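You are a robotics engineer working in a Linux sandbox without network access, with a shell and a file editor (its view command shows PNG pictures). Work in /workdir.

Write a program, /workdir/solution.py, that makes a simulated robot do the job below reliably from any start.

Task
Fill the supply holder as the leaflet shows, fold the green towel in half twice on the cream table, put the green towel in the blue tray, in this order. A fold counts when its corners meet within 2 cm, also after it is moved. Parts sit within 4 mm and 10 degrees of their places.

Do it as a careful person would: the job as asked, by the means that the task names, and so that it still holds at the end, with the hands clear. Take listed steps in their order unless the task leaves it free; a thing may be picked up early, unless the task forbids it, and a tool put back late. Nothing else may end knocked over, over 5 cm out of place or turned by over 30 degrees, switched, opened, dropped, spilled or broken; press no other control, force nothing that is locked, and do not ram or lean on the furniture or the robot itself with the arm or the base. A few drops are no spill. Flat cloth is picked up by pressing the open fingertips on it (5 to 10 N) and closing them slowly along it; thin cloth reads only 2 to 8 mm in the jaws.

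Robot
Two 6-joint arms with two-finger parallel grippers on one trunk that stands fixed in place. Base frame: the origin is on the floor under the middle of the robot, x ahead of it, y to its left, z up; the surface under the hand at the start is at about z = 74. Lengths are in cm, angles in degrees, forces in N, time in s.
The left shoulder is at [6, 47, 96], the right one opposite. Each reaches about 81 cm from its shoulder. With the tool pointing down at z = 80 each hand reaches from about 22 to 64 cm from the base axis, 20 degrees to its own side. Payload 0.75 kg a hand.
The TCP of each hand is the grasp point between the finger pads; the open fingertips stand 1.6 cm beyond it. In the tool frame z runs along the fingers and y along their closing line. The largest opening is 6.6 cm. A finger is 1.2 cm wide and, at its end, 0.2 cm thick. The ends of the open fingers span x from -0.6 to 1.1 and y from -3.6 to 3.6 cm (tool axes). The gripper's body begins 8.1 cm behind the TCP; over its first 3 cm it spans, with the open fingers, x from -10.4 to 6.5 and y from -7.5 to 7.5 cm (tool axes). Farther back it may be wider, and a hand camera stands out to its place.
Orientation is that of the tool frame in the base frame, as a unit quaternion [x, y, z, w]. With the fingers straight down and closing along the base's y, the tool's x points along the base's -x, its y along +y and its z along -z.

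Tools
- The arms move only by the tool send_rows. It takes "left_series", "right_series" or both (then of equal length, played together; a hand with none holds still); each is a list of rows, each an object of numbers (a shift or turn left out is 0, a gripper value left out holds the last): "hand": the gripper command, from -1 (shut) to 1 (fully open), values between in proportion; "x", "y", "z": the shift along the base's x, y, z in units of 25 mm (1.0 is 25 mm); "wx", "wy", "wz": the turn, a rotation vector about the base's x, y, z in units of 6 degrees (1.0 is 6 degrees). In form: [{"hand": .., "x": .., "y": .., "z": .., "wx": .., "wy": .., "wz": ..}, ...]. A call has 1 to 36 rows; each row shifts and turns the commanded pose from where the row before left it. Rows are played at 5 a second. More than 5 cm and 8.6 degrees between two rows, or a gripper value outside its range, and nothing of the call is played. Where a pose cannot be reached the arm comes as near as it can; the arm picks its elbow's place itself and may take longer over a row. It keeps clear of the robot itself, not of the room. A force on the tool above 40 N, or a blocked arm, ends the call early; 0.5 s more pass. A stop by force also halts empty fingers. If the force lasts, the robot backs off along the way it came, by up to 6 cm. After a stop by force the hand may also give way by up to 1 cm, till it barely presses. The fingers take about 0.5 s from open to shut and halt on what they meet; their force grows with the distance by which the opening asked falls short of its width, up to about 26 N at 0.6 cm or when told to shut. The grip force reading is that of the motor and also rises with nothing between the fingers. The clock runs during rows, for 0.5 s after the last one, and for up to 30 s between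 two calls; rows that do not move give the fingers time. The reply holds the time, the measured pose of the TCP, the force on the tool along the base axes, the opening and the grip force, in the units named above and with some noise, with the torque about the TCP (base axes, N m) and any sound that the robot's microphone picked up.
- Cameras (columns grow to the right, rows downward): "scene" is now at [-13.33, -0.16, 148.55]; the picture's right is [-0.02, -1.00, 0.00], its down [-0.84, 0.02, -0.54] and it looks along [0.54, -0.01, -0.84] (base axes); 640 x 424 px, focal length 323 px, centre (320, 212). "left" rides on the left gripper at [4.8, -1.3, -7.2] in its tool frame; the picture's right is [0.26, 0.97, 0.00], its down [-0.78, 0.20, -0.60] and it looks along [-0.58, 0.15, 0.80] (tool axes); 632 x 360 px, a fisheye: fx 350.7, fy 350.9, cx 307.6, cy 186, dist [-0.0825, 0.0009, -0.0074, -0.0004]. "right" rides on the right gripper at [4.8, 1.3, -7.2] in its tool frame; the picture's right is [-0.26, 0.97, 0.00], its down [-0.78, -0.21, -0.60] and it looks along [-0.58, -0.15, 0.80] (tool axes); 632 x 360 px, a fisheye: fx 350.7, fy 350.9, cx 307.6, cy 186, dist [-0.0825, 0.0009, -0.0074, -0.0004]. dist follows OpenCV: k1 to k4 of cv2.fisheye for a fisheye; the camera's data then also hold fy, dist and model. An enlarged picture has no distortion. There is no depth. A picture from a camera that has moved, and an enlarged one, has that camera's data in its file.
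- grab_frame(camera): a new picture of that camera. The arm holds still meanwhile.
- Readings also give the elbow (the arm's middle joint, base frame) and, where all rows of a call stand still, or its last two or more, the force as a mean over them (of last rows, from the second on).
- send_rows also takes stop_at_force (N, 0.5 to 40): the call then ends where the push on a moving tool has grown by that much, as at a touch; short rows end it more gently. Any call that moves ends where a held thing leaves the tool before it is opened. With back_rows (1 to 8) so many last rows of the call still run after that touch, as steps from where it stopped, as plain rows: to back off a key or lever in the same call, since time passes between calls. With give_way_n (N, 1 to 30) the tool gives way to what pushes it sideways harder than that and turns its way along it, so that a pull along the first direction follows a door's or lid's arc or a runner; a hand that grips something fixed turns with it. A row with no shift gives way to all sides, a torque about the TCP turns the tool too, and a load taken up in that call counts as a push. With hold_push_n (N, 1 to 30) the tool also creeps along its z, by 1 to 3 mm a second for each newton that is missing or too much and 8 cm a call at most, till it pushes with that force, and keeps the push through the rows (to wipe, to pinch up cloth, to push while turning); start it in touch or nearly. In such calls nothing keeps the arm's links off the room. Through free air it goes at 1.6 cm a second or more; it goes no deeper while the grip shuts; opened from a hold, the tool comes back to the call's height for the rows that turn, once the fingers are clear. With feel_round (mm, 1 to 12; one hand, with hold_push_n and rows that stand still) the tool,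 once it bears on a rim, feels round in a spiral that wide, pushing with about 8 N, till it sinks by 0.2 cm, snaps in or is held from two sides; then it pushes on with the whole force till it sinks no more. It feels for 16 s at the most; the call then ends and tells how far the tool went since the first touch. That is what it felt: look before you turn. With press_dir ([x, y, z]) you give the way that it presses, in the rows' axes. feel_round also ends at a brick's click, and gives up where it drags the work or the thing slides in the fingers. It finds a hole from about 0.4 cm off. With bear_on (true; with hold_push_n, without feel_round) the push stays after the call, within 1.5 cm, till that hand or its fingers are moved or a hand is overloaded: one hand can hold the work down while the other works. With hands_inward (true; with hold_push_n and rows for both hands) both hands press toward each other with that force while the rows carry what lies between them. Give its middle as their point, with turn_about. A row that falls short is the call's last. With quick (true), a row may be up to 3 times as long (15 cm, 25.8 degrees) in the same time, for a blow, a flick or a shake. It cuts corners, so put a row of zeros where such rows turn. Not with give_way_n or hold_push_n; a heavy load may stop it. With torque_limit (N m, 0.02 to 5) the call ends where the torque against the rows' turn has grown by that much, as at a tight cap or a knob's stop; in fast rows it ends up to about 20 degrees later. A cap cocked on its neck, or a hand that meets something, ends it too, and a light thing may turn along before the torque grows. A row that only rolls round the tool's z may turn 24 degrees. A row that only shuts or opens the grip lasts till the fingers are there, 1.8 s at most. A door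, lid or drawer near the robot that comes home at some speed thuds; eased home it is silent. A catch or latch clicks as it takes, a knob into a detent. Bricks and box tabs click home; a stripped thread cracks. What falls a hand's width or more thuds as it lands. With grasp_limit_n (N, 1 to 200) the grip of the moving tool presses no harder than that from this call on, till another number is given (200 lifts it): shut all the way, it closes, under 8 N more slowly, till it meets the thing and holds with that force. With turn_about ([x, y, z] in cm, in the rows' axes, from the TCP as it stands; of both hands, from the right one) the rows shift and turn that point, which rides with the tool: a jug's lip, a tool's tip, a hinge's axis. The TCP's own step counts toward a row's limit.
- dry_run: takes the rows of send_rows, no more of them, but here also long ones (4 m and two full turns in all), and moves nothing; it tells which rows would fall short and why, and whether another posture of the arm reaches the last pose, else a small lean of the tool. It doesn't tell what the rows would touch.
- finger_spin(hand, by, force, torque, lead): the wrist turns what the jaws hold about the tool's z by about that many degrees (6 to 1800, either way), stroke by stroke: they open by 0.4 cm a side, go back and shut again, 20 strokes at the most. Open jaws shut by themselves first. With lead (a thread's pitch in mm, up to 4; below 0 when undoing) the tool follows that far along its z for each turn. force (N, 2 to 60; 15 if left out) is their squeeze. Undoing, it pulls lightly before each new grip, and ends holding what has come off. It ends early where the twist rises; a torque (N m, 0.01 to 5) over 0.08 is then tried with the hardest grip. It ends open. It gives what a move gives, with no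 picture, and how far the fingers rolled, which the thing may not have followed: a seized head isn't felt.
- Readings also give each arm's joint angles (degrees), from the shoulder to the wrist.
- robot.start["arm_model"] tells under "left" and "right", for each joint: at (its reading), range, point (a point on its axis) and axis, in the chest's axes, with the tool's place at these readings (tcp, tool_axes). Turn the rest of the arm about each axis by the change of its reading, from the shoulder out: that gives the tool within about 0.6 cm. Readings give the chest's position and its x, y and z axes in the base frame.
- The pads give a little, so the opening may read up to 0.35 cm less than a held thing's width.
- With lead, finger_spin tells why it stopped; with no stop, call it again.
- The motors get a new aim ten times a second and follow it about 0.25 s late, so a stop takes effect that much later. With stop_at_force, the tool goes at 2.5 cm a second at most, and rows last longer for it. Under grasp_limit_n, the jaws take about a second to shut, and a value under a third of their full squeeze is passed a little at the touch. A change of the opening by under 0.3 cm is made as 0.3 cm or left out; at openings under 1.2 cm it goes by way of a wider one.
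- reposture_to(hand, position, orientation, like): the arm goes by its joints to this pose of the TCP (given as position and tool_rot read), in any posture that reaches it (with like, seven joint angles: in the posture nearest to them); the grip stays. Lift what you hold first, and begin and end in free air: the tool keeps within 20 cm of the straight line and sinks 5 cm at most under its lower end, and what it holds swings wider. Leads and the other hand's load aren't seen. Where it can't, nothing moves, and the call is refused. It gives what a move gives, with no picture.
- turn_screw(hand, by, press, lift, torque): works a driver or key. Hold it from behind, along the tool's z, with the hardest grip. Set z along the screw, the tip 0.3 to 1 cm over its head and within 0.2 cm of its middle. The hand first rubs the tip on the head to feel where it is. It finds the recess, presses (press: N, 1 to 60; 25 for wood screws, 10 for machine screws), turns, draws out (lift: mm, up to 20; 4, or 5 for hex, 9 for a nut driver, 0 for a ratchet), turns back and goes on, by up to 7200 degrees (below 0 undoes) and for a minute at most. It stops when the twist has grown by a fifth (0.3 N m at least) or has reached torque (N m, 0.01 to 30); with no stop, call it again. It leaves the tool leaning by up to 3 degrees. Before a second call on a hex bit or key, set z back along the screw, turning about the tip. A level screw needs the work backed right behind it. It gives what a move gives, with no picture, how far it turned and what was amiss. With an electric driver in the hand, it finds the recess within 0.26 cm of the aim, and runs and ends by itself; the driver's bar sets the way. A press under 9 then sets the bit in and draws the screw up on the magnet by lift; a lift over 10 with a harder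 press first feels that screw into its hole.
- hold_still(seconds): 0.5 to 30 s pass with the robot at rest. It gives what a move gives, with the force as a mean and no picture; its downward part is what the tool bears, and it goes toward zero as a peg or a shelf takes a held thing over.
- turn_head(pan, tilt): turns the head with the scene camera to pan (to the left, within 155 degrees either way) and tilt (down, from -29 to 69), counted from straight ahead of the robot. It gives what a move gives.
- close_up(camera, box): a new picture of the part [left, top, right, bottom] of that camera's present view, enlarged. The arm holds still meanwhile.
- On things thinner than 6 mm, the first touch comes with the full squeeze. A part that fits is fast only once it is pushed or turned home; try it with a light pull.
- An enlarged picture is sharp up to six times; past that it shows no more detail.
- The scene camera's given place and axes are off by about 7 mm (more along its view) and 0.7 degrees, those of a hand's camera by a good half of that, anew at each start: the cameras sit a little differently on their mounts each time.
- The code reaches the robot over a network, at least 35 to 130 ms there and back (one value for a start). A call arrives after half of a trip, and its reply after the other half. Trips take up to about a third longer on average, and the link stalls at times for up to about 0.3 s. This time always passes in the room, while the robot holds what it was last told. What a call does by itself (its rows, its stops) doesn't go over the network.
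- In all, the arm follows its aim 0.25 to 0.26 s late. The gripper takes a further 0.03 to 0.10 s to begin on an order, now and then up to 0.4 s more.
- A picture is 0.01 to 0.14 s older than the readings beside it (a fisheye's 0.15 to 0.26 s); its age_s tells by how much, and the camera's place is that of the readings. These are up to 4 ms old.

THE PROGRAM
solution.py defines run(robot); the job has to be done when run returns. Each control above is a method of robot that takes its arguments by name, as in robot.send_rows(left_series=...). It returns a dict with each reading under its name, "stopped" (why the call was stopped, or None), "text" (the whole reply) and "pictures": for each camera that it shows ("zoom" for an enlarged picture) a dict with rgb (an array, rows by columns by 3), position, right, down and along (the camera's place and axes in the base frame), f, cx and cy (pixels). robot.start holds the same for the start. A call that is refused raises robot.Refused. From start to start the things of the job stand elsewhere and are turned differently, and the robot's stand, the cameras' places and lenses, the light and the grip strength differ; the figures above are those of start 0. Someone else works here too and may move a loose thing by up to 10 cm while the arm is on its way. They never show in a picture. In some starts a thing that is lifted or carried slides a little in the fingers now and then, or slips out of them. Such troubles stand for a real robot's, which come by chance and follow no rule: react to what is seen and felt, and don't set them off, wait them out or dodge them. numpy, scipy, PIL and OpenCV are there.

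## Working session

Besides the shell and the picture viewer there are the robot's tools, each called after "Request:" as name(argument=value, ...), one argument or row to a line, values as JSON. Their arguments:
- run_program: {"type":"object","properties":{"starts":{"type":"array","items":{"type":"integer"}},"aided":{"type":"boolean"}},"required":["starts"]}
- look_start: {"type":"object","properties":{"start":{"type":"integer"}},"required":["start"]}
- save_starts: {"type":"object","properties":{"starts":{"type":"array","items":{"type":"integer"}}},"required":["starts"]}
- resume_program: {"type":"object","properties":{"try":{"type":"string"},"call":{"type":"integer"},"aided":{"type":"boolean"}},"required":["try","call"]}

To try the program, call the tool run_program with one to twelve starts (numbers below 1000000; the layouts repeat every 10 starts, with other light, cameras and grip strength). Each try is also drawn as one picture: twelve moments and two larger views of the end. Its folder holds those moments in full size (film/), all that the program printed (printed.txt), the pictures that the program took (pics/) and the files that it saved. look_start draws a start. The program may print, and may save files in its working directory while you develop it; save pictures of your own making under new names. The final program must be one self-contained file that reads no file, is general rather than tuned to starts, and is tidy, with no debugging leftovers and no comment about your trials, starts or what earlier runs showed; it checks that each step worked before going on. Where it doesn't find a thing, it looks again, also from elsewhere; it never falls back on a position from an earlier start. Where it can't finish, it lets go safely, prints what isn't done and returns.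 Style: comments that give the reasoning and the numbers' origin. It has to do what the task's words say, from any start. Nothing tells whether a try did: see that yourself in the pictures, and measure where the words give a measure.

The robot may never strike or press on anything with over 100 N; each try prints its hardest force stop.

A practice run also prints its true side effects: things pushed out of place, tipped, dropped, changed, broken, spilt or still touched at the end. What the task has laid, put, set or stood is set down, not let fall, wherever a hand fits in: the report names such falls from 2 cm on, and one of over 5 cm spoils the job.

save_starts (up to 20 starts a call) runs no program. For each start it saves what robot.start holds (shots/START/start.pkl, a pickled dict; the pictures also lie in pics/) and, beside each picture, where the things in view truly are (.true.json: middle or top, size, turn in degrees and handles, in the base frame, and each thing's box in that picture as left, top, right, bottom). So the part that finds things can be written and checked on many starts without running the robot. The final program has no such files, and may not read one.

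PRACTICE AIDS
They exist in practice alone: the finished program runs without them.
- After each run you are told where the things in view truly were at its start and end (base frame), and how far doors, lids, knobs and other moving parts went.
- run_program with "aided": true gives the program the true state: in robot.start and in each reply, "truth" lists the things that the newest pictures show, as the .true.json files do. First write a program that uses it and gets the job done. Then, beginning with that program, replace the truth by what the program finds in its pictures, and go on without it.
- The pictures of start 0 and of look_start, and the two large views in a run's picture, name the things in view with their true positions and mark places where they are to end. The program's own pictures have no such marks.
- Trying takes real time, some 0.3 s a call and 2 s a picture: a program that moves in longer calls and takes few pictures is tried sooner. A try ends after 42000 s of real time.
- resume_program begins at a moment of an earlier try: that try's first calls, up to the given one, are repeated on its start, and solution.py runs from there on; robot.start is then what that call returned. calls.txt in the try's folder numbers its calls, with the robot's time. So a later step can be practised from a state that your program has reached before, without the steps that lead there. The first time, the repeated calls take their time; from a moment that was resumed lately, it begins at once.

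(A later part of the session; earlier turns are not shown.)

```bash
cd /workdir && cat src/30_calib.py src/40_survey.py src/90_main.py
```

```text
# ---------------------------------------------------------------- where the hands truly are

def greenness(rgb):
    """How far green exceeds both other colours: about 0.16 on the towel's checks, 0 on table and tray."""
    c = blur(rgb, 0.7)
    return np.clip((c[..., 1] - np.maximum(c[..., 0], c[..., 2])) / (c.sum(2) + 30), 0, 1)


def finger_mask(arm, view, margin=9):
    """The pixels of a hand picture that the fingers or the lens's dark corners may hide."""
    mask = np.zeros(view.rgb.shape[:2], np.uint8)
    for rings in finger_rings(arm.width):
        uv = view.project(view.tcp + rings @ view.tool.T)
        for near, far in zip(uv, uv[1:]):
            cv2.fillConvexPoly(mask, cv2.convexHull(np.vstack([near, far]).astype(np.int32)), 1)
    pixels = np.dstack(np.meshgrid(np.arange(view.size[0]), np.arange(view.size[1])))
    return cv2.dilate(mask | (norm(pixels - view.centre) > 312), disc(margin))


def find_mount(arm, views):
    """The hand camera's true less given place, from where the open fingertips show; None if they don't.

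    The views have different backgrounds, so only the black fingers are dark in all of them.
    """
    view = views[-1]
    tips = view.tcp + np.array([[0.6, s * (arm.width / 2 + 0.06), TIP] for s in (-1, 1)]) @ view.tool.T
    value, seen = np.max([blur(v.rgb, 1.0).max(2) for v in views], axis=0), []
    for tip, side in zip(tips, (-1, 1)):
        expected = view.project(tip)
        u, v = view.project(tip + view.tool @ [0.0, side * 0.9, -2.6]).astype(int)  # well inside that finger
        dark = (value < 1.4 * np.percentile(value[v - 15:v + 16, u - 15:u + 16], 40) + 20).astype(np.uint8)
        labels = cv2.connectedComponents(dark & cv2.dilate(cv2.morphologyEx(dark, cv2.MORPH_OPEN, disc(4)), disc(4)))[1]
        finger = np.bincount(labels[v - 15:v + 16, u - 15:u + 16].ravel(), minlength=2)[1:].argmax() + 1
        pixels = np.argwhere(labels == finger)[:, ::-1]
        pixels = pixels[norm(pixels - expected) < 55]
        if len(pixels) < 100:
            return None
        outward = unit(view.project(tip + view.tool @ [0.1, -side * 0.04, 0]) - expected)
        seen.append(pixels[np.argsort(pixels @ outward)[-3:]].mean(0))
    fit = least_squares(lambda d: (view.project(tips - view.tool @ d) - seen).ravel(), np.zeros(3))
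    return fit.x if np.abs(fit.fun).max() < 3 and norm(fit.x) < 1.8 else None


def match_towel(view, mask, plan, pattern, span):
    """Move a hand camera till its picture of the flat towel matches pattern (greenness on plan).

    All turns up to span degrees are tried, since the checks repeat. Returns (correlation, change).
    """
    uv = np.dstack(np.meshgrid(np.arange(6, view.size[0] - 6, 4), np.arange(4, view.size[1] - 4, 4))).reshape(-1, 2)
    uv = uv[(mask[uv[:, 1], uv[:, 0]] == 0) & (view.rays(uv)[:, 2] < -0.55)]
    rays, green, tcp = view.rays(uv), greenness(view.rgb), view.tcp

    def standard(values):
        return (values - values.mean(-1, keepdims=True)) / (values.std(-1, keepdims=True) + 1e-6)

    def hits(change, every):
        turn = rot(change[:3])
        origin, d = tcp + turn @ (view.pos - tcp) + change[3:], rays[::every] @ turn.T
        return plan.index(origin + d * (plan.z - origin[2]) / d[:, 2:])

    def refine(change, reference, seen, every):
        def misfit(x):
            return standard(sample(reference, hits(x, every))) - seen

        def slopes(x):  # wide differences: the look-up resolves 1/32 pixel only
            return np.column_stack([(misfit(x + e) - misfit(x - e)) / (2 * e.max())
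                                    for e in np.diag([0.1] * 3 + [0.03] * 3)])
        fit = least_squares(misfit, change, slopes, loss="soft_l1", f_scale=0.5, max_nfev=25, x_scale=[3] * 3 + [1] * 3)
        return 1 - np.mean(fit.fun ** 2) / 2, fit.x

    coarse, seen = blur(pattern, 0.35 / plan.cell), standard(sample(blur(green, 4), uv[::5]))
    shifts = np.array(list(itertools.product(np.arange(-2, 2.1), repeat=2)))
    candidates = []
    for turn in itertools.product(np.arange(-span, span + 0.1, 2), repeat=3):
        scores = standard(sample(coarse, hits(np.r_[turn, 0, 0, 0], 5) + shifts[:, None] / plan.cell)) @ seen
        candidates.append((scores.max(), np.r_[turn, shifts[scores.argmax()], 0]))
    candidates.sort(key=lambda c: -c[0])
    _, best = max((refine(c, coarse, seen, 5) for _, c in candidates[:8]), key=lambda c: c[0])
    return refine(best, blur(pattern, 0.1 / plan.cell), standard(sample(blur(green, 1), uv)), 1)


def sight_towel(arm, towel):
    """Learn the arm's error here from a hand picture of the flat towel. False if the towel doesn't match."""
    view = arm.look()
    check_unmoved(arm.rig, towel.view, towel.outline, "green", "towel")
    score, change = match_towel(view, finger_mask(arm, view), towel.plan, towel.pattern, 3 if arm.sightings else 9)
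    if score > 0.8:
        arm.correct(change)
    log('sight',arm.side,round(score,2),change) #DEV
    return score > 0.8


def first_sighting(arm, towel):
    """Find the hand camera's mount and then the arm's error, over the middle of the flat towel."""
    views = []
    for ahead, aside in ((-7, 2), (-10, 5), (-10, 12), (-5, 8), (-12, 0)):
        arm.go(arm.reachable(towel.middle + [ahead, arm.sign * aside, 0], 14, DOWN), speed=17, opening=FULL)
        if arm.mount is None:
            views.append(arm.look())
            arm.mount = find_mount(arm, views) if len(views) > 1 else None
            log('mount',arm.side,len(views),arm.mount) #DEV
        if arm.mount is not None and sight_towel(arm, towel):
            return
    if not sight_towel(arm, towel):
        raise Setback(f"the {arm.side} hand's camera does not recognise the towel")


def sight_thing(arm, view, thing, span, others=()):
    """Learn the arm's error here, up to about span cm, from a fixed thing's edges in a hand picture."""
    mask = finger_mask(arm, view)
    start = rough_shift(view, thing, span, others, mask)
    spread = np.array([1.5, 1.5, 1.5, 0.5, 0.5, 0.4]) * span
    change, share = align(view, thing, spread, (12, 8, 5, 3, 2, 2), view.tcp, start, others, mask)
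    log(' thing',type(thing).__name__,change,round(share,2),len(seen_edges(view,thing,others,mask)[0])) #DEV
    keep(view,[thing.moved(change,view.tcp)]+list(others[-1:]),others[:-1],mask) #DEV
    if share > 0.4:
        arm.correct(-change)
    return share > 0.4


def check_unmoved(rig, before, points, colour, name):
    """Someone else may have moved the thing round these points since the scene picture before was taken.
    Its colour then shows where there was none; a hand that is now in the way only hides some of it."""
    plan = Plan(points.min(0) - 2.5, points.max(0) + 2.5, 0.2, TABLE)
    now = rig.zoom(block(plan.points[0, 0], plan.points[-1, -1]))
    was = cv2.dilate(plan.draw(before, colour_map(before, colour)), disc(2)) > 0.1
    new = (plan.draw(now, colour_map(now, colour)) > 0.7) & ~was & before.inside(before.project(plan.points))
    log('  new',name,round(new.sum()*plan.cell**2,1)) #DEV
    if new.sum() * plan.cell ** 2 > 8:
        raise Setback(f"the {name} has been moved")

# ---------------------------------------------------------------- finding the things

WORK_AREA = ([15, -65], [100, 65])                # the table top as far as the arms reach, and some more
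OVERVIEW = [[22, 56, TABLE], [22, -50, TABLE], [90, 60, TABLE + 14], [90, -50, TABLE]]
HEAD_VIEWS = [(5, 50), (20, 46), (-10, 54)]       # pan and tilt; the first shows all of WORK_AREA
TOWEL_SIZE = np.array([28.0, 40.0])               # flat, along x and y (measured in the scene camera's pictures)


class Leaflet(Solid):
    """The leaflet as an obstacle: a sheet of 43 by 29 cm that leans back by at least 15 degrees."""

    def __init__(self, left, right):
        """From the lower corners of its last drawing; its foot ends 1.7 cm before and beside the right one."""
        along = unit(left - right)
        back = np.cross(along, UP)
        super().__init__(at(right - 1.7 * (along + back), TABLE), np.column_stack([back, along, UP]) @ rot([0, 15, 0]))

    def gap(self, points):
        return box_gap(points, [0, 0, -5], [20, 43, 29])


def block(low, high):
    """The eight corners of a box."""
    return np.array(list(itertools.product(*zip(low, high))), float)


def rectangles(view, colour, z, size):
    """Patches of a colour that might be a level rectangle of this size (long, short), the likeliest first:
    the middle of each, and axes with x along its long side."""
    plan, found = Plan(*WORK_AREA, 0.3, z), []
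    for contour in blobs(plan.draw(view, colour_map(view, colour)) > 0.4, close=2, least=0.4 * np.prod(size) / 0.09):
        middle, sides, angle = cv2.minAreaRect(contour)
        misfit = norm(np.log(np.sort(sides)[::-1] * plan.cell / size)) + 1 - cv2.contourArea(contour) / np.prod(sides)
        yaw = angle + (90 if sides[1] > sides[0] else 0)
        found.append((misfit, at(plan.place(middle), TABLE), rot([0, 0, (yaw + 90) % 180 - 90])))
    return [f[1:] for f in sorted(found, key=lambda f: f[0]) if f[0] < 1.0]


def fit_in_scene(view, thing):
    """The thing moved to where a scene picture shows it, and the share of its edges found there.

    Its known size tells its distance, so its height over the table shows the camera's own error.
    """
    sight, fits = thing.pos - view.pos, []
    for height in (0, -2.5, 2.5):   # that error reaches 3 cm, which is more than one fit draws in
        guess = thing.posed(thing.pos + sight * height / sight[2], thing.axes)
        start = rough_shift(view, guess, 1.6)
        change, share = align(view, guess, [0.5, 0.5, 6, 2, 2, 1.5], (12, 8, 6, 4, 3, 2), start=start)
        fits.append((guess.moved(change, guess.pos), share))
    return max(fits, key=lambda fit: fit[1])


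def find_holder(rig, overview):
    size = [Holder.WIDTH, Holder.DEPTH]
    for middle, _ in rectangles(overview, "wood", TABLE + 1, size)[:3]:
        view = rig.zoom(middle + block([-11, -15, 0], [11, 15, 4]))
        for middle, axes in rectangles(view, "wood", TABLE + 1, size)[:1]:
            ways = [axes @ rot([0, 0, turn]) for turn in (90, -90)]
            holder, share = max((fit_in_scene(view, Holder(middle - way[:, 0] * size[1] / 2, way)) for way in ways),
                                key=lambda fit: fit[1])
            if share > 0.5:
                return holder
    return None


def find_tray(rig, overview):
    for middle, _ in rectangles(overview, "blue", TABLE + 2, 2 * Tray.HALF + 1)[:2]:
        view = rig.zoom(middle + block([-19, -16, 0], [19, 16, 4]))
        for middle, axes in rectangles(view, "blue", TABLE + 2, 2 * Tray.HALF + 1)[:1]:
            tray, share = fit_in_scene(view, Tray(middle, axes))
            if share > 0.4:
                return tray
    return None


def find_table_edge(rig, overview):
    """x of the table's near edge in front of the robot, or of as much of it as the robot's stand lets be seen."""
    plan = Plan([15, -22], [60, 22], 0.25, TABLE)
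    top = cv2.morphologyEx((plan.draw(overview, colour_map(overview, "cream")) > 0.5).astype(np.uint8),
                           cv2.MORPH_OPEN, disc(1))
    return plan.low[0] + plan.cell * np.percentile(top.argmax(1)[top.any(1)], 30) if top.any() else None


def read_panel(view, contour):
    """If the patch is the leaflet's drawing of the filled holder from above: which part is at which seat,
    and the leaflet."""
    hull = cv2.convexHull(contour)
    corners = cv2.approxPolyDP(hull, 0.04 * cv2.arcLength(hull, True), True)[:, 0].astype(np.float32)
    if len(corners) != 4 or cv2.contourArea(corners) < 0.85 * cv2.contourArea(hull):
        return None
    corners = corners[[np.argmax(corners @ way) for way in ([-1, 1], [1, 1], [1, -1], [-1, -1])]]
    half, depth = Holder.WIDTH / 2, Holder.DEPTH   # the drawing has the pockets at the bottom, the pegs at the top
    plate = np.float32([[0, half], [0, -half], [depth, -half], [depth, half]])
    to_picture = cv2.getPerspectiveTransform(plate, corners)
    seats = Holder.PEGS + Holder.POCKETS
    match = np.zeros((len(PARTS), len(seats)))
    for (i, part), (j, seat) in itertools.product(enumerate(PARTS), enumerate(seats)):
        on_peg = j < len(Holder.PEGS)
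        if on_peg == part.is_spool and (on_peg or part.radius < seat[2]):
            circle = ring([*seat[:2], 0], 0.3 if part.top_radius < 1 else 0.72 * part.radius)[:, :2]
            uv = cv2.perspectiveTransform(circle[None].astype(np.float32), to_picture)[0]
            shade = sample(colour_map(view, part.colour), uv)
            if part.colour == "orange":   # the bottle's white shoulder is larger than its cap, and not like wood
                uv = cv2.perspectiveTransform(ring([*seat[:2], 0], 1.15)[None, :, :2].astype(np.float32), to_picture)[0]
                shade = np.minimum(sample(colour_map(view, "white") + colour_map(view, "cream"), uv), 1)
            match[i, j] = shade.mean()
    chosen = linear_sum_assignment(-match)
    if np.sort(match[chosen])[1] < 0.4 or match[chosen].min() == 0:   # five clear ones also settle the sixth
        return None
    return {PARTS[i].name: seats[j] for i, j in zip(*chosen)}, Leaflet(*view.on_plane(corners[:2], TABLE + 2.3))


def find_leaflet(rig, overview):
    """The seat of each part as the leaflet shows it, and the leaflet itself; None if it cannot be read."""
    def drawings(view, least):
        for contour in blobs(colour_map(view, "wood") > 0.3, close=1, least=least):
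            shape = filled(cv2.convexHull(contour), view.rgb.shape)
            size = np.sqrt(shape.sum())
            around = cv2.dilate(shape, disc(0.15 * size + 1)) > cv2.dilate(shape, disc(0.05 * size))
            if colour_map(view, "white")[around].mean() > 0.4:
                yield contour

    found = list(drawings(overview, 60))
    if not found:
        return None
    found = [contour for contour in found if len(contour) > 0.5 * len(found[0])]   # not the bottle's label
    view = rig.zoom(overview.on_plane(np.vstack(found), TABLE), margin=18)
    pixels = view.rgb.reshape(-1, 3)
    view.maps["table"] = np.median(pixels[pixels.min(1) > np.median(pixels.min(1))], axis=0) * CREAM / PAPER
    return next(filter(None, (read_panel(view, contour) for contour in drawings(view, 1000))), None)


class Towel:
    """The towel as a scene picture shows it from above: its green pattern, its outline, and the outline's
    corners (near left, near right, far right, far left)."""

    def __init__(self, view, rough):
        self.view, self.plan = view, Plan(rough.min(0) - 12, rough.max(0) + 12, 0.1, TABLE + 0.1)
        self.pattern = self.plan.draw(view, greenness(view.rgb))
        patches = blobs(self.pattern > 0.05, close=10, least=10 / self.plan.cell ** 2)
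        if not patches:
            raise Setback("the towel is not where it should be")
        checks = filled(patches[0], self.plan.shape)
        # Its pale stripes reach up to 0.7 cm beyond the green checks, and are a tenth greener than the table.
        top = blur(self.plan.draw(view, view.rgb), 0.8) + 2
        tint = np.log(top[..., 1] / top[..., 0])
        bare = self.plan.draw(view, colour_map(view, "cream")) * (1 - cv2.dilate(checks, disc(9)))
        tint -= blur(tint * bare, 20) / (blur(bare, 20) + 1e-6)
        cloth = checks | (tint > 0.06) & (top.min(2) > 30) & cv2.dilate(checks, disc(7))
        self.outline = self.plan.place(blobs(cv2.morphologyEx(cloth, cv2.MORPH_OPEN, disc(1)), close=10)[0])
        self.middle = (self.outline.min(0) + self.outline.max(0)) / 2
        angle = cv2.minAreaRect(self.outline[:, :2].astype(np.float32))[2]
        self.axes = rot([0, 0, (angle + 45) % 90 - 45])
        ways = np.array([[-1, 1, 0], [-1, -1, 0], [1, -1, 0], [1, 1, 0]]) @ self.axes.T
        self.corners = self.outline[np.argmax(self.outline @ ways.T, axis=0)]
        self.size = np.ptp(np.percentile(self.outline @ self.axes, [8, 92], axis=0), axis=0)[:2]

    def edge(self, point, way, half=1.2):
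        """Where a path 2 * half wide through point, going that way, leaves the towel."""
        offsets = self.outline - at(point, self.plan.z)
        along = offsets[np.abs(offsets @ np.cross(UP, way)) < half] @ way
        if not len(along):
            raise Setback("the towel lies out of shape")
        return at(point, TABLE) + way * along.max()


def find_towel(rig, overview):
    plan = Plan(*WORK_AREA, 0.3, TABLE)
    for contour in blobs(plan.draw(overview, colour_map(overview, "green")) > 0.4, close=4, least=60 / 0.09)[:1]:
        rough = plan.place(contour)
        return Towel(rig.zoom(block(rough.min(0) - [3, 3, 0], rough.max(0) + [3, 3, 2])), rough)
    return None


def look_for(rig, finder, what, overview=None):
    """Run a finder on a picture of the table; failing that, clear the view and try with the head turned."""
    found = finder(rig, overview or rig.zoom(OVERVIEW))
    for head in HEAD_VIEWS if found is None else ():
        rig.park()
        rig.aim_head(*head)
        found = finder(rig, rig.zoom(OVERVIEW))
        if found is not None:
            if head != HEAD_VIEWS[0]:
                rig.aim_head(*HEAD_VIEWS[0])
            break
    if found is None:
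        raise Trouble(f"cannot find {what}")
    return found


def level_scene(rig, holder, tray, eye):
    """Correct the scene camera, along its view and about the forward axis, so that both things stand on the table."""
    places = np.array([holder.world([Holder.DEPTH / 2, 0, 0]), tray.pos])
    along = unit(SCENE_PIVOT - eye)
    slopes = np.c_[np.radians(places[:, 1] - SCENE_PIVOT[1]), [along[2]] * 2]
    roll, shift = np.linalg.solve(slopes.T @ slopes + np.diag([0.1, 0.02]), slopes.T @ (TABLE - places[:, 2]))
    rig.scene_error = np.r_[roll, 0, 0, shift * along]
    return [thing.moved(rig.scene_error, SCENE_PIVOT).levelled() for thing in (holder, tray)]


def locate(view, part, feet, others=(), mask=None, lift=0.0):
    """The part standing at the best of these places, or None. lift is how far its height may be off."""
    part = part.posed(part.pos, np.eye(3))
    foot, score = best_foot(view, part, feet, mask)
    if score < 0.55:
        return None
    part = part.posed(foot, np.eye(3))
    pixels = view.focal[0] / norm(foot - view.pos)   # per cm
    reaches = [max(k * pixels, 2) for k in (0.4, 0.25, 0.15, 0.08, 0.05)]
    change, share = align(view, part, [0, 0, 0, 0.5, 0.5, lift], reaches, others=others, mask=mask)
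    return part.moved(change, foot) if share > 0.35 else None


# How a fallen part may come to rest: on either end, on its side, or leaning on something.
ATTITUDES = [np.eye(3), rot([180, 0, 0])] + [rot([0, 0, yaw]) @ rot([0, tilt, 0]) for tilt, step in
                                             ((30, 45), (60, 30), (90, 15), (120, 30)) for yaw in range(0, 360, step)]


def locate_fallen(view, part, middles, others=(), mask=None, depth=0.2, least=0.25, attitudes=ATTITUDES):
    """The part in one of these attitudes or near it, with its middle at the best of these places, or None.

    depth is how far its height may be off. A true fit's merit is about 0.6, that of the room's clutter under
    0.2; least is the merit that is asked for.
    """
    view, pixels = in_shade(view), view.focal[0] / norm(middles.mean(0) - view.pos)   # per cm
    shade = colour_map(view, part.colour) * (1 if mask is None else 1 - mask)
    spots = sample(cv2.dilate(blur(shade, pixels) - blur(shade, 3 * pixels), disc(1.7 * pixels)), view.project(middles))
    middles = middles[spots >= 0.3 * spots.max()]   # near a patch of its colour that is about its size
    guesses, fits = [], []
    for axes in attitudes:
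        turned = part.posed(-part.waist * axes[:, 2], axes)
        rims = middles[:, None] + np.vstack([turned.rims(), turned.pos])
        gaps = [rims[..., 2].min(1) - TABLE] + [other.distance(rims).min(1) for other in others]
        possible = (gaps[0] > -0.8) & (np.min(gaps, axis=0) < 0.9)   # neither sunk in the table nor afloat
        if part.is_spool:   # its ends are alike, so the one in view counts as its top
            possible &= (view.pos - middles) @ axes[:, 2] > 0
        if possible.any():
            feet = turned.pos + middles[possible]
            feet = feet[np.argsort(outline_scores(view, turned, feet, mask))[-3:], None] + cube(0.3, 3)
            scores = outline_scores(view, turned, feet.reshape(-1, 3), mask)
            guesses.append((scores.max(), part.posed(feet.reshape(-1, 3)[scores.argmax()], axes)))
    reaches = [max(k * pixels, 2) for k in (0.4, 0.25, 0.15, 0.1, 0.05, 0.05)]
    for _, guess in sorted(guesses, key=lambda guess: -guess[0])[:15]:
        change, share = align(view, guess, [10, 10, 10, 0.5, 0.5, depth], reaches, guess.middle,
                              others=others, mask=mask)
        fit = guess.moved(change, guess.middle)
        # Standing and lying are likelier than leaning.
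        odds = np.interp(fit.tilt, [5, 20, 70, 85, 95, 110, 165, 175], [1.25, 0.75, 0.75, 1, 1, 0.75, 0.75, 1])
        fits.append((odds * share * outline_scores(view, fit, fit.pos[None], mask)[0], fit))
    merit, fit = max(fits, key=lambda fit: fit[0], default=(0, None))
    log('  fallen',part.name,len(middles),[round(g,2) for g in sorted(g[0] for g in guesses)[::-1][:3]],[(round(f[0],2),f[1].axes[:,2].round(1).tolist()) for f in sorted(fits,key=lambda f:-f[0])[:3]],fit and fit.middle) #DEV
    return fit if merit > least else None


def cube(half, count):
    """A list of offsets on a cubic grid, count along each side."""
    return np.array(list(itertools.product(np.linspace(-half, half, count), repeat=3)))


def area(middle, half, z, cell=0.5):
    """A list of places on a level grid round middle."""
    return Plan(middle[:2] - half, middle[:2] + half + cell, cell, z).points.reshape(-1, 3)

# ---------------------------------------------------------------- the job

def survey(rig):
    """Clear the view, correct the scene camera, and find what stays put: holder, leaflet and table edge."""
    rig.park()
    rig.aim_head(*HEAD_VIEWS[0])
    overview = rig.zoom(OVERVIEW)
    holder, tray = look_for(rig, find_holder, "the holder", overview), look_for(rig, find_tray, "the tray", overview)
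    holder = level_scene(rig, holder, tray, overview.pos)[0]
    overview = overview.moved(rig.scene_error, SCENE_PIVOT)
    seats, leaflet = look_for(rig, find_leaflet, "the leaflet", overview)
    table_edge = look_for(rig, find_table_edge, "the table's edge", overview)
    return Filler(rig, holder, leaflet, seats, table_edge), Folder(rig, table_edge, tray)


def run(robot):
    rig = Rig(robot)
    to_do = ["fill the holder", "fold the towel once", "fold it again", "put it in the tray"]
    try:
        filler, folder = survey(rig)
        persist(rig, filler.calibrate)
        if not SKIP_FILL: #DEV
            filler.fill()
        to_do.pop(0)
        persist(rig, folder.first_fold)
        to_do.pop(0)
        folder.smooth_crease()
        persist(rig, folder.second_fold)
        to_do.pop(0)
        persist(rig, folder.transfer)
        folder.check_stowed()
        print("All done.")
    except (Trouble, robot.Refused) as trouble:
        log('TROUBLE',trouble) #DEV
        rig.withdraw()
        print(f"Stopped: {trouble}. Not done: {'; '.join(to_do)}.")
```

```bash
cd /workdir && cat dev/devlib.py; cat build.sh; cat dev/t4.py; cat dev/exp58.py; ls dev
```

```text
# ---- dev helpers
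import pickle as _pickle
LOG=open('log.txt','w')
np.set_printoptions(precision=2,suppress=True,linewidth=200)
import time as _time
_T0=_time.time()
def log(*a): print(f'[{_time.time()-_T0:.0f}]',*a,file=LOG,flush=True)
def truth(rig,name):
    for t in rig.state.get('truth',[]):
        if t['name']==name: return t
def st(arm):
    p,R=arm.pose()
    return f"{arm.side} t={arm.rig.state['t']} p={p} w={rotvec(R@DOWN.T)} F={arm.reading('force')} width={arm.width} gf={arm.reading('gripper_force')}"
def fold_err(rig):
    t=truth(rig,'green towel');c=np.array(t['own_corners']);return f"L {c[3]-c[0]} R {c[2]-c[1]} open {t['lies_open']} top {t['top_z']}"
def tipof(a):
    p,R=a.pose(); return p+TIP*R[:,2]
_K=[0]
def keep(view,things,others=(),mask=None):
    im=view.rgb.copy()
    if mask is not None: im[mask>0]=im[mask>0]//2+np.uint8([40,0,0])
    for t in things:
        for a in seen_edges(view,t,others,mask)[1]: cv2.circle(im,(int(a[0]*16),int(a[1]*16)),11,(0,255,255),-1,cv2.LINE_AA,4)
    _K[0]+=1; cv2.imwrite(f'k{_K[0]:03d}.jpg',im[:,:,::-1])
def tpart(rig,name):
    t=next((t for t in rig.state.get('truth',[]) if all(w in t['name'] for w in name.split())),None)
    return t and (t['centre'],t['tilt'])
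def tfoot(rig,part):
    t=next((t for t in rig.state.get('truth',[]) if all(w in t['name'] for w in part.name.split())),None)
    return t and (np.array(t['centre'])-[0,0,part.height/2+74.8],t['tilt'])

def cs(rig,shot=None):
    if shot is not None: rig.zoom(shot+block([-17,-22,0],[17,22,5]))
    t=truth(rig,'green towel')
    if not t: return 'no truth'
    c=np.array(t['own_corners']);return f"{(c[0]).round(1).tolist()}+{(c[1:]-c[0]).round(1).tolist()} max {norm(c[:,None]-c[None]).max():.1f} top {t['top_z']}"
def keept(t):
    im=t.plan.draw(t.view,t.view.rgb)[90:-90,90:-90].copy()
    for a in t.plan.index(t.outline[::3])-90: im[int(np.clip(a[1],0,im.shape[0]-1)),int(np.clip(a[0],0,im.shape[1]-1))]=(255,0,0)
    _K[0]+=1; cv2.imwrite(f'k{_K[0]:03d}.jpg',np.rot90(im.transpose(1,0,2),2)[:,:,::-1])

def snap(rig,name,p,r=12):
    v=rig.zoom(p+block([-r,-r,0],[r,r,3])); _K[0]+=1; cv2.imwrite(f'k{_K[0]:03d}.jpg',v.rgb[:,:,::-1]); log('SNAP',name,_K[0],cs(rig),round(rig.right.width,2),tipof(rig.right))
def savecal(rig,**k):
    _pickle.dump(dict(k,arms=[{n:getattr(a,n,None) for n in ('sightings','weights','mount','model')} for a in (rig.left,rig.right)],err=rig.scene_error,frame={n:(v if n!='rgb' else None) for n,v in rig.frame.__dict__.items()}),open('cal.pkl','wb'))
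def loadcal(robot):
    import base64
    c=_pickle.loads(base64.b64decode(CAL)); st0=dict(robot.start); st0['arm_model']={s:d['model'] for s,d in zip(('left','right'),c['arms'])}
    class R: start=st0
    rig=Rig(R); rig.robot=robot
    for a,d in zip((rig.left,rig.right),c['arms']): a.__dict__.update(d)
    rig.scene_error=c['err']; rig.frame=View.__new__(View); rig.frame.__dict__.update(c['frame'])
    return rig,c
def corners(rig):
    t=truth(rig,'green towel'); return np.array(t['own_corners']) if t else np.zeros((4,3))
SKIP_FILL=False
def shot(arm,name):
    v=arm.view(arm.rig.call("grab_frame",camera=arm.side)["pictures"][arm.side]); _K[0]+=1
    im=v.rgb[:,:,::-1].copy(); cv2.putText(im,f'{name} {arm.width:.2f}',(200,20),0,.6,(255,0,255),2); cv2.imwrite(f'k{_K[0]:03d}.jpg',im); log('SHOT',name,_K[0],arm.width,tipof(arm),cs(arm.rig))
def saveview(a,name):
    v=a.view(a.rig.call('grab_frame',camera=a.side)['pictures'][a.side]); _pickle.dump({k:x for k,x in v.__dict__.items() if k!='maps'},open(f'{name}_{a.side}.pkl','wb'))
def draw(robot,**k):
    rng=np.random.default_rng(int(abs(robot.start['left_position'][0]*1e4+robot.start['pictures']['scene']['rgb'].sum())))
    return {n:v[rng.integers(len(v))] for n,v in k.items()}
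def pat(rig,spots,z=1.0):
    arm=rig.right; pack=look_for(rig,find_towel,'towel'); c=pack.corners
    for a,b in spots:
        p=c[1]+a*AHEAD+b*unit(c[0]-c[1]); R=tool(90)
        arm.go(tips(p,9,R),tips(p,4,R),speed=17,opening=0.3); arm.go(tips(p,z,R),speed=5); log('  pat',tipof(arm),arm.reading('force')); arm.go(tips(p,7,R),speed=12)
    rig.park(); snap(rig,'PATTED',pack.middle)
def after(*a): pass
def cloth_only():
    global SKIP_FILL; SKIP_FILL=True
    def cal(s):
        first_sighting(s.arm,look_for(s.rig,find_towel,'towel')); s.rig.park()
    Filler.calibrate=cal
def rel(rig):
    t=truth(rig,'blue tray'); c=corners(rig)
    return (c[0]-t['centre'])[:2] if t else None

REC=[]
def record(arm,name,**k):
    v=arm.view(arm.rig.call("grab_frame",camera=arm.side)["pictures"][arm.side])
    REC.append(dict(k,name=name,P=dict(P),width=arm.width,corners=corners(arm.rig),view={n:x for n,x in v.__dict__.items() if n!='maps'}))
    _pickle.dump(REC,open('rec.pkl','wb')); log('REC',name,len(REC)-1,arm.width,cs(arm.rig))
def before(self): pass

SCN=[]
def scene(rig,name,v):
    SCN.append(dict(name=name,corners=corners(rig),tip=tipof(rig.right),view={n:x for n,x in v.__dict__.items() if n!='maps'})); _pickle.dump(SCN,open('scn.pkl','wb'))

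def trayat(rig):
    t=truth(rig,'blue tray'); return np.array(t['centre'][:2]) if t else np.zeros(2)
def trel(rig): return corners(rig)[0][:2]-trayat(rig)
P={}
def tpose(rig,part):
    t=next((t for t in rig.state.get('truth',[]) if all(w in t['name'] for w in part.name.split())),None)
    return t and {k:t[k] for k in t if k not in('name','size','box','handles')}
FV=[]
def saveview2(v,f,part):
    pk=lambda t:(type(t).__name__,getattr(t,'name',None),t.pos,t.axes)
    FV.append(dict(view={n:x for n,x in v.__dict__.items() if n!='maps'},width=f.arm.width,part=pk(part),others=[pk(t) for t in f.others(part)+[f.holder,f.leaflet]],truth=tpose(f.rig,part))); _pickle.dump(FV,open('fv.pkl','wb'))
#!/bin/bash
# build.sh final | [CAL=file.pkl] build.sh [extra dev files...]: concatenates the sources into solution.py
cd /workdir
if [ "$1" = final ]; then cat src/*.py | python3 -c "
import sys
ded=None
for l in sys.stdin:
    ind=len(l)-len(l.lstrip())
    if l.rstrip().endswith('#DEV'):
        if l.split('#DEV')[0].rstrip().endswith(':'): ded=ind
        continue
    if ded is not None and l.strip() and ind>ded: l=l[4:]
    else: ded=None
    sys.stdout.write(l)" > solution.py
else cat src/*.py dev/devlib.py "$@" > solution.py; fi
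if [ -n "$CAL" ]; then echo "CAL='$(base64 -w0 $CAL)'" >> solution.py; fi
python3 -c "import ast;ast.parse(open('solution.py').read())"
import glob,re,sys,numpy as np
def C(l):
    m=re.search(r'\+(\[\[.*\]\]) max (\S+) top (\S+)(?: (\S+))?',l); return (np.array(eval(m.group(1))),m.group(2),m.group(3),m.group(4)) if m else None
f=lambda c:' '.join('%4.1f'%v for v in c)
for n in sys.argv[1:]:
  for d in sorted(glob.glob(f'runs/{n}_*')):
    L=open(d+'/log.txt').read().split('\n'); g=lambda p,k=0:([l for l in L if p in l] or [''])[k]
    print(d[5:8],d[-3:],re.sub(r".*VAR |[{}' ]",'',g('VAR')),re.sub(r'.*w (\S+) tilt \S+ (in \S+).*',r'\2',g('SW level',-1)),re.sub(r'.*w (\S+) tilt \S+ in (\S+).*',r'>\2 w \1',g('SW end',-1)),*[re.sub(r'.*(SETBACK|TROUBLE)',r'\1',l)[:70] for l in L if 'SETBACK' in l or 'TROUBLE' in l])
    for name,l in [('fold',g('SEEN folded twice'))]+[(k,g('SNAP '+k,-1)) for k in(('freed','lifted','in','unrolled','dropped','drawn','END') if len(sys.argv)==2 else ('END',))]:
        s=C(l)
        if s and name in ('fold','freed','lifted','in','dropped','drawn','END'): print('   %-8s %s, %s, %s =%s'%(name,f(s[0][0]),f(s[0][1]),f(s[0][2][:2]),s[1]),s[3] if name!='fold' else '',s[2] if name=='END' else '')
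    print('   ',*[re.sub(r'.*(TRAY|gap)',r'\1',l)[:34] for l in L if 'TRAY' in l or ' gap' in l])
_run=run
def run(robot):
    if 'truth' not in robot.start: return _run(robot)
    rng=np.random.default_rng(int(abs(robot.start['left_position'][0]*1e4+robot.start['pictures']['scene']['rgb'].sum())))
    todo={PARTS[i].name:rng.choice(['tilt','tilt','move','rim']) for i in [rng.integers(3),*rng.permutation([3,4,5])[:2]]}
    log('VAR',todo)
    _ins,_lower,_surv=Filler.insert,Filler.lower,Filler.survey
    def let_go(s,held):
        s.arm.grip(s.arm.width+1.2); s.rig.call('hold_still',seconds=1.5); s.arm.go((s.arm.pose()[0]+UP*6,s.arm.pose()[1]),speed=8); s.arm.grip(0)
        s.check_grip(held)
    def insert(s,held,axes):
        how=todo.get(held.name)
        if how in('tilt','move'):
            del todo[held.name]; tcp,R=s.arm.pose(); f=rng.choice([0.3,0.6,0.9]); a=rng.uniform(0,360)
            goal=at(tcp+f*(s.seat(held)-tcp),TABLE+8.5); log('INJECT',held.name,how,f)
            if how=='move':
                s.travel(at(tcp,TABLE+10),R,held); d=goal+1.5*UP-s.arm.pose()[0]; n=int(norm(d)/3.4)+1
                rows=[row(np.r_[0,0,0,unit(d)*3.2]) for _ in range(n+1)]; rows[max(n-2,0)]['hand']=hand_value(s.arm.width+1.2); s.arm.send(rows); let_go(s,held)
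            for a in a+np.arange(0,360,30):
                R2=rot(rot([0,0,a])@AHEAD*48)@tool(heading(-R[:,0]),0)
                if s.arm.reaches(goal,R2) and (goal-20*R2[:,2])[1]<58 and s.clearance((goal,R2),hand_points(6),s.others(held)+[s.holder,s.leaflet,TOP])>1.5 and s.arm.can_go((goal,R2)): break
            else: R2=R
            s.travel(goal,R2,held); let_go(s,held)
        return _ins(s,held,axes)
    def lower(s,held):
        if todo.get(held.name)=='rim':
            del todo[held.name]; miss=s.in_room(held).pos-s.seat(held); d=rot([0,0,rng.uniform(0,360)])@AHEAD*rng.uniform(0.2,1.2); log('INJECT',held.name,'rim',d)
            tcp,R=s.arm.pose(); s.arm.go((tcp-miss+d+UP*(s.rim(held)+0.8),R),speed=4); let_go(s,held)
        _lower(s,held)
    def survey_(s):
        _surv(s); log('TRUE',[(p.name[:5],t['centre'],t['tilt']) for p in PARTS for t in [tpose(s.rig,p)] if t and (t['tilt']>3 or p.name in s.astray or p.name not in s.parts)],s.astray)
    Filler.insert,Filler.lower,Filler.survey=insert,lower,survey_
    def stop(s): raise Trouble('fill only')
    Folder.first_fold=stop
    _run(robot)
005_start0.pkl
005_start13.pkl
005_start25.pkl
base0.py
cloth_070.py
cloth_079.py
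cloth_080.py
cloth_084.py
cloth_085.py
cloth_086.py
cloth_091.py
cloth_103.py
cloth_NL.py
cloth_T1.py
corners.py
cs.sh
devlib.py
devlib_old.py
ed.py
exp1.py
exp10.py
exp11.py
exp12.py
exp13.py
exp14.py
exp15.py
exp16.py
exp17.py
exp18.py
exp19.py
exp2.py
exp20.py
exp21.py
exp22.py
exp23.py
exp24.py
exp25.py
exp26.py
exp27.py
exp28.py
exp29.py
exp3.py
exp30.py
exp31.py
exp32.py
exp33.py
exp34.py
exp35.py
exp36.py
exp37.py
exp38.py
exp39.py
exp4.py
exp40.py
exp41.py
exp42.py
exp43.py
exp44.py
exp45.py
exp46.py
exp47.py
exp48.py
exp49.py
exp5.py
exp50.py
exp51.py
exp52.py
exp53.py
exp54.py
exp55.py
exp56.py
exp57.py
exp58.py
exp6.py
exp7.py
exp8.py
exp9.py
fill_086.py
fill_091.py
fill_092.py
fill_094.py
fill_095.py
final_096.py
final_103.py
fit_holder.py
fit_holder2.py
fit_parts.py
fs.sh
ik.py
jfit.py
joints.py
l1.sh
last.sh
lib.py
lint.py
mk.sh
mock.py
mock2.py
off.py
recm.py
recm2.py
robot_086.py
rs.sh
seen.pkl
shape.py
show.sh
t3.py
t4.py
t5.py
t6.py
t_col.py
t_col2.py
t_col3.py
t_f1.py
t_f2.py
t_fall.py
t_fv.py
t_grip.py
t_h308.py
t_held.py
t_land.py
t_leaf.py
t_mid.py
t_mount.py
t_moved.py
t_parts.py
t_pin.py
t_pinch.py
t_pl.py
t_s.py
t_seat.py
t_surv2.py
t_survey.py
t_sw.py
towel_align.py
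```

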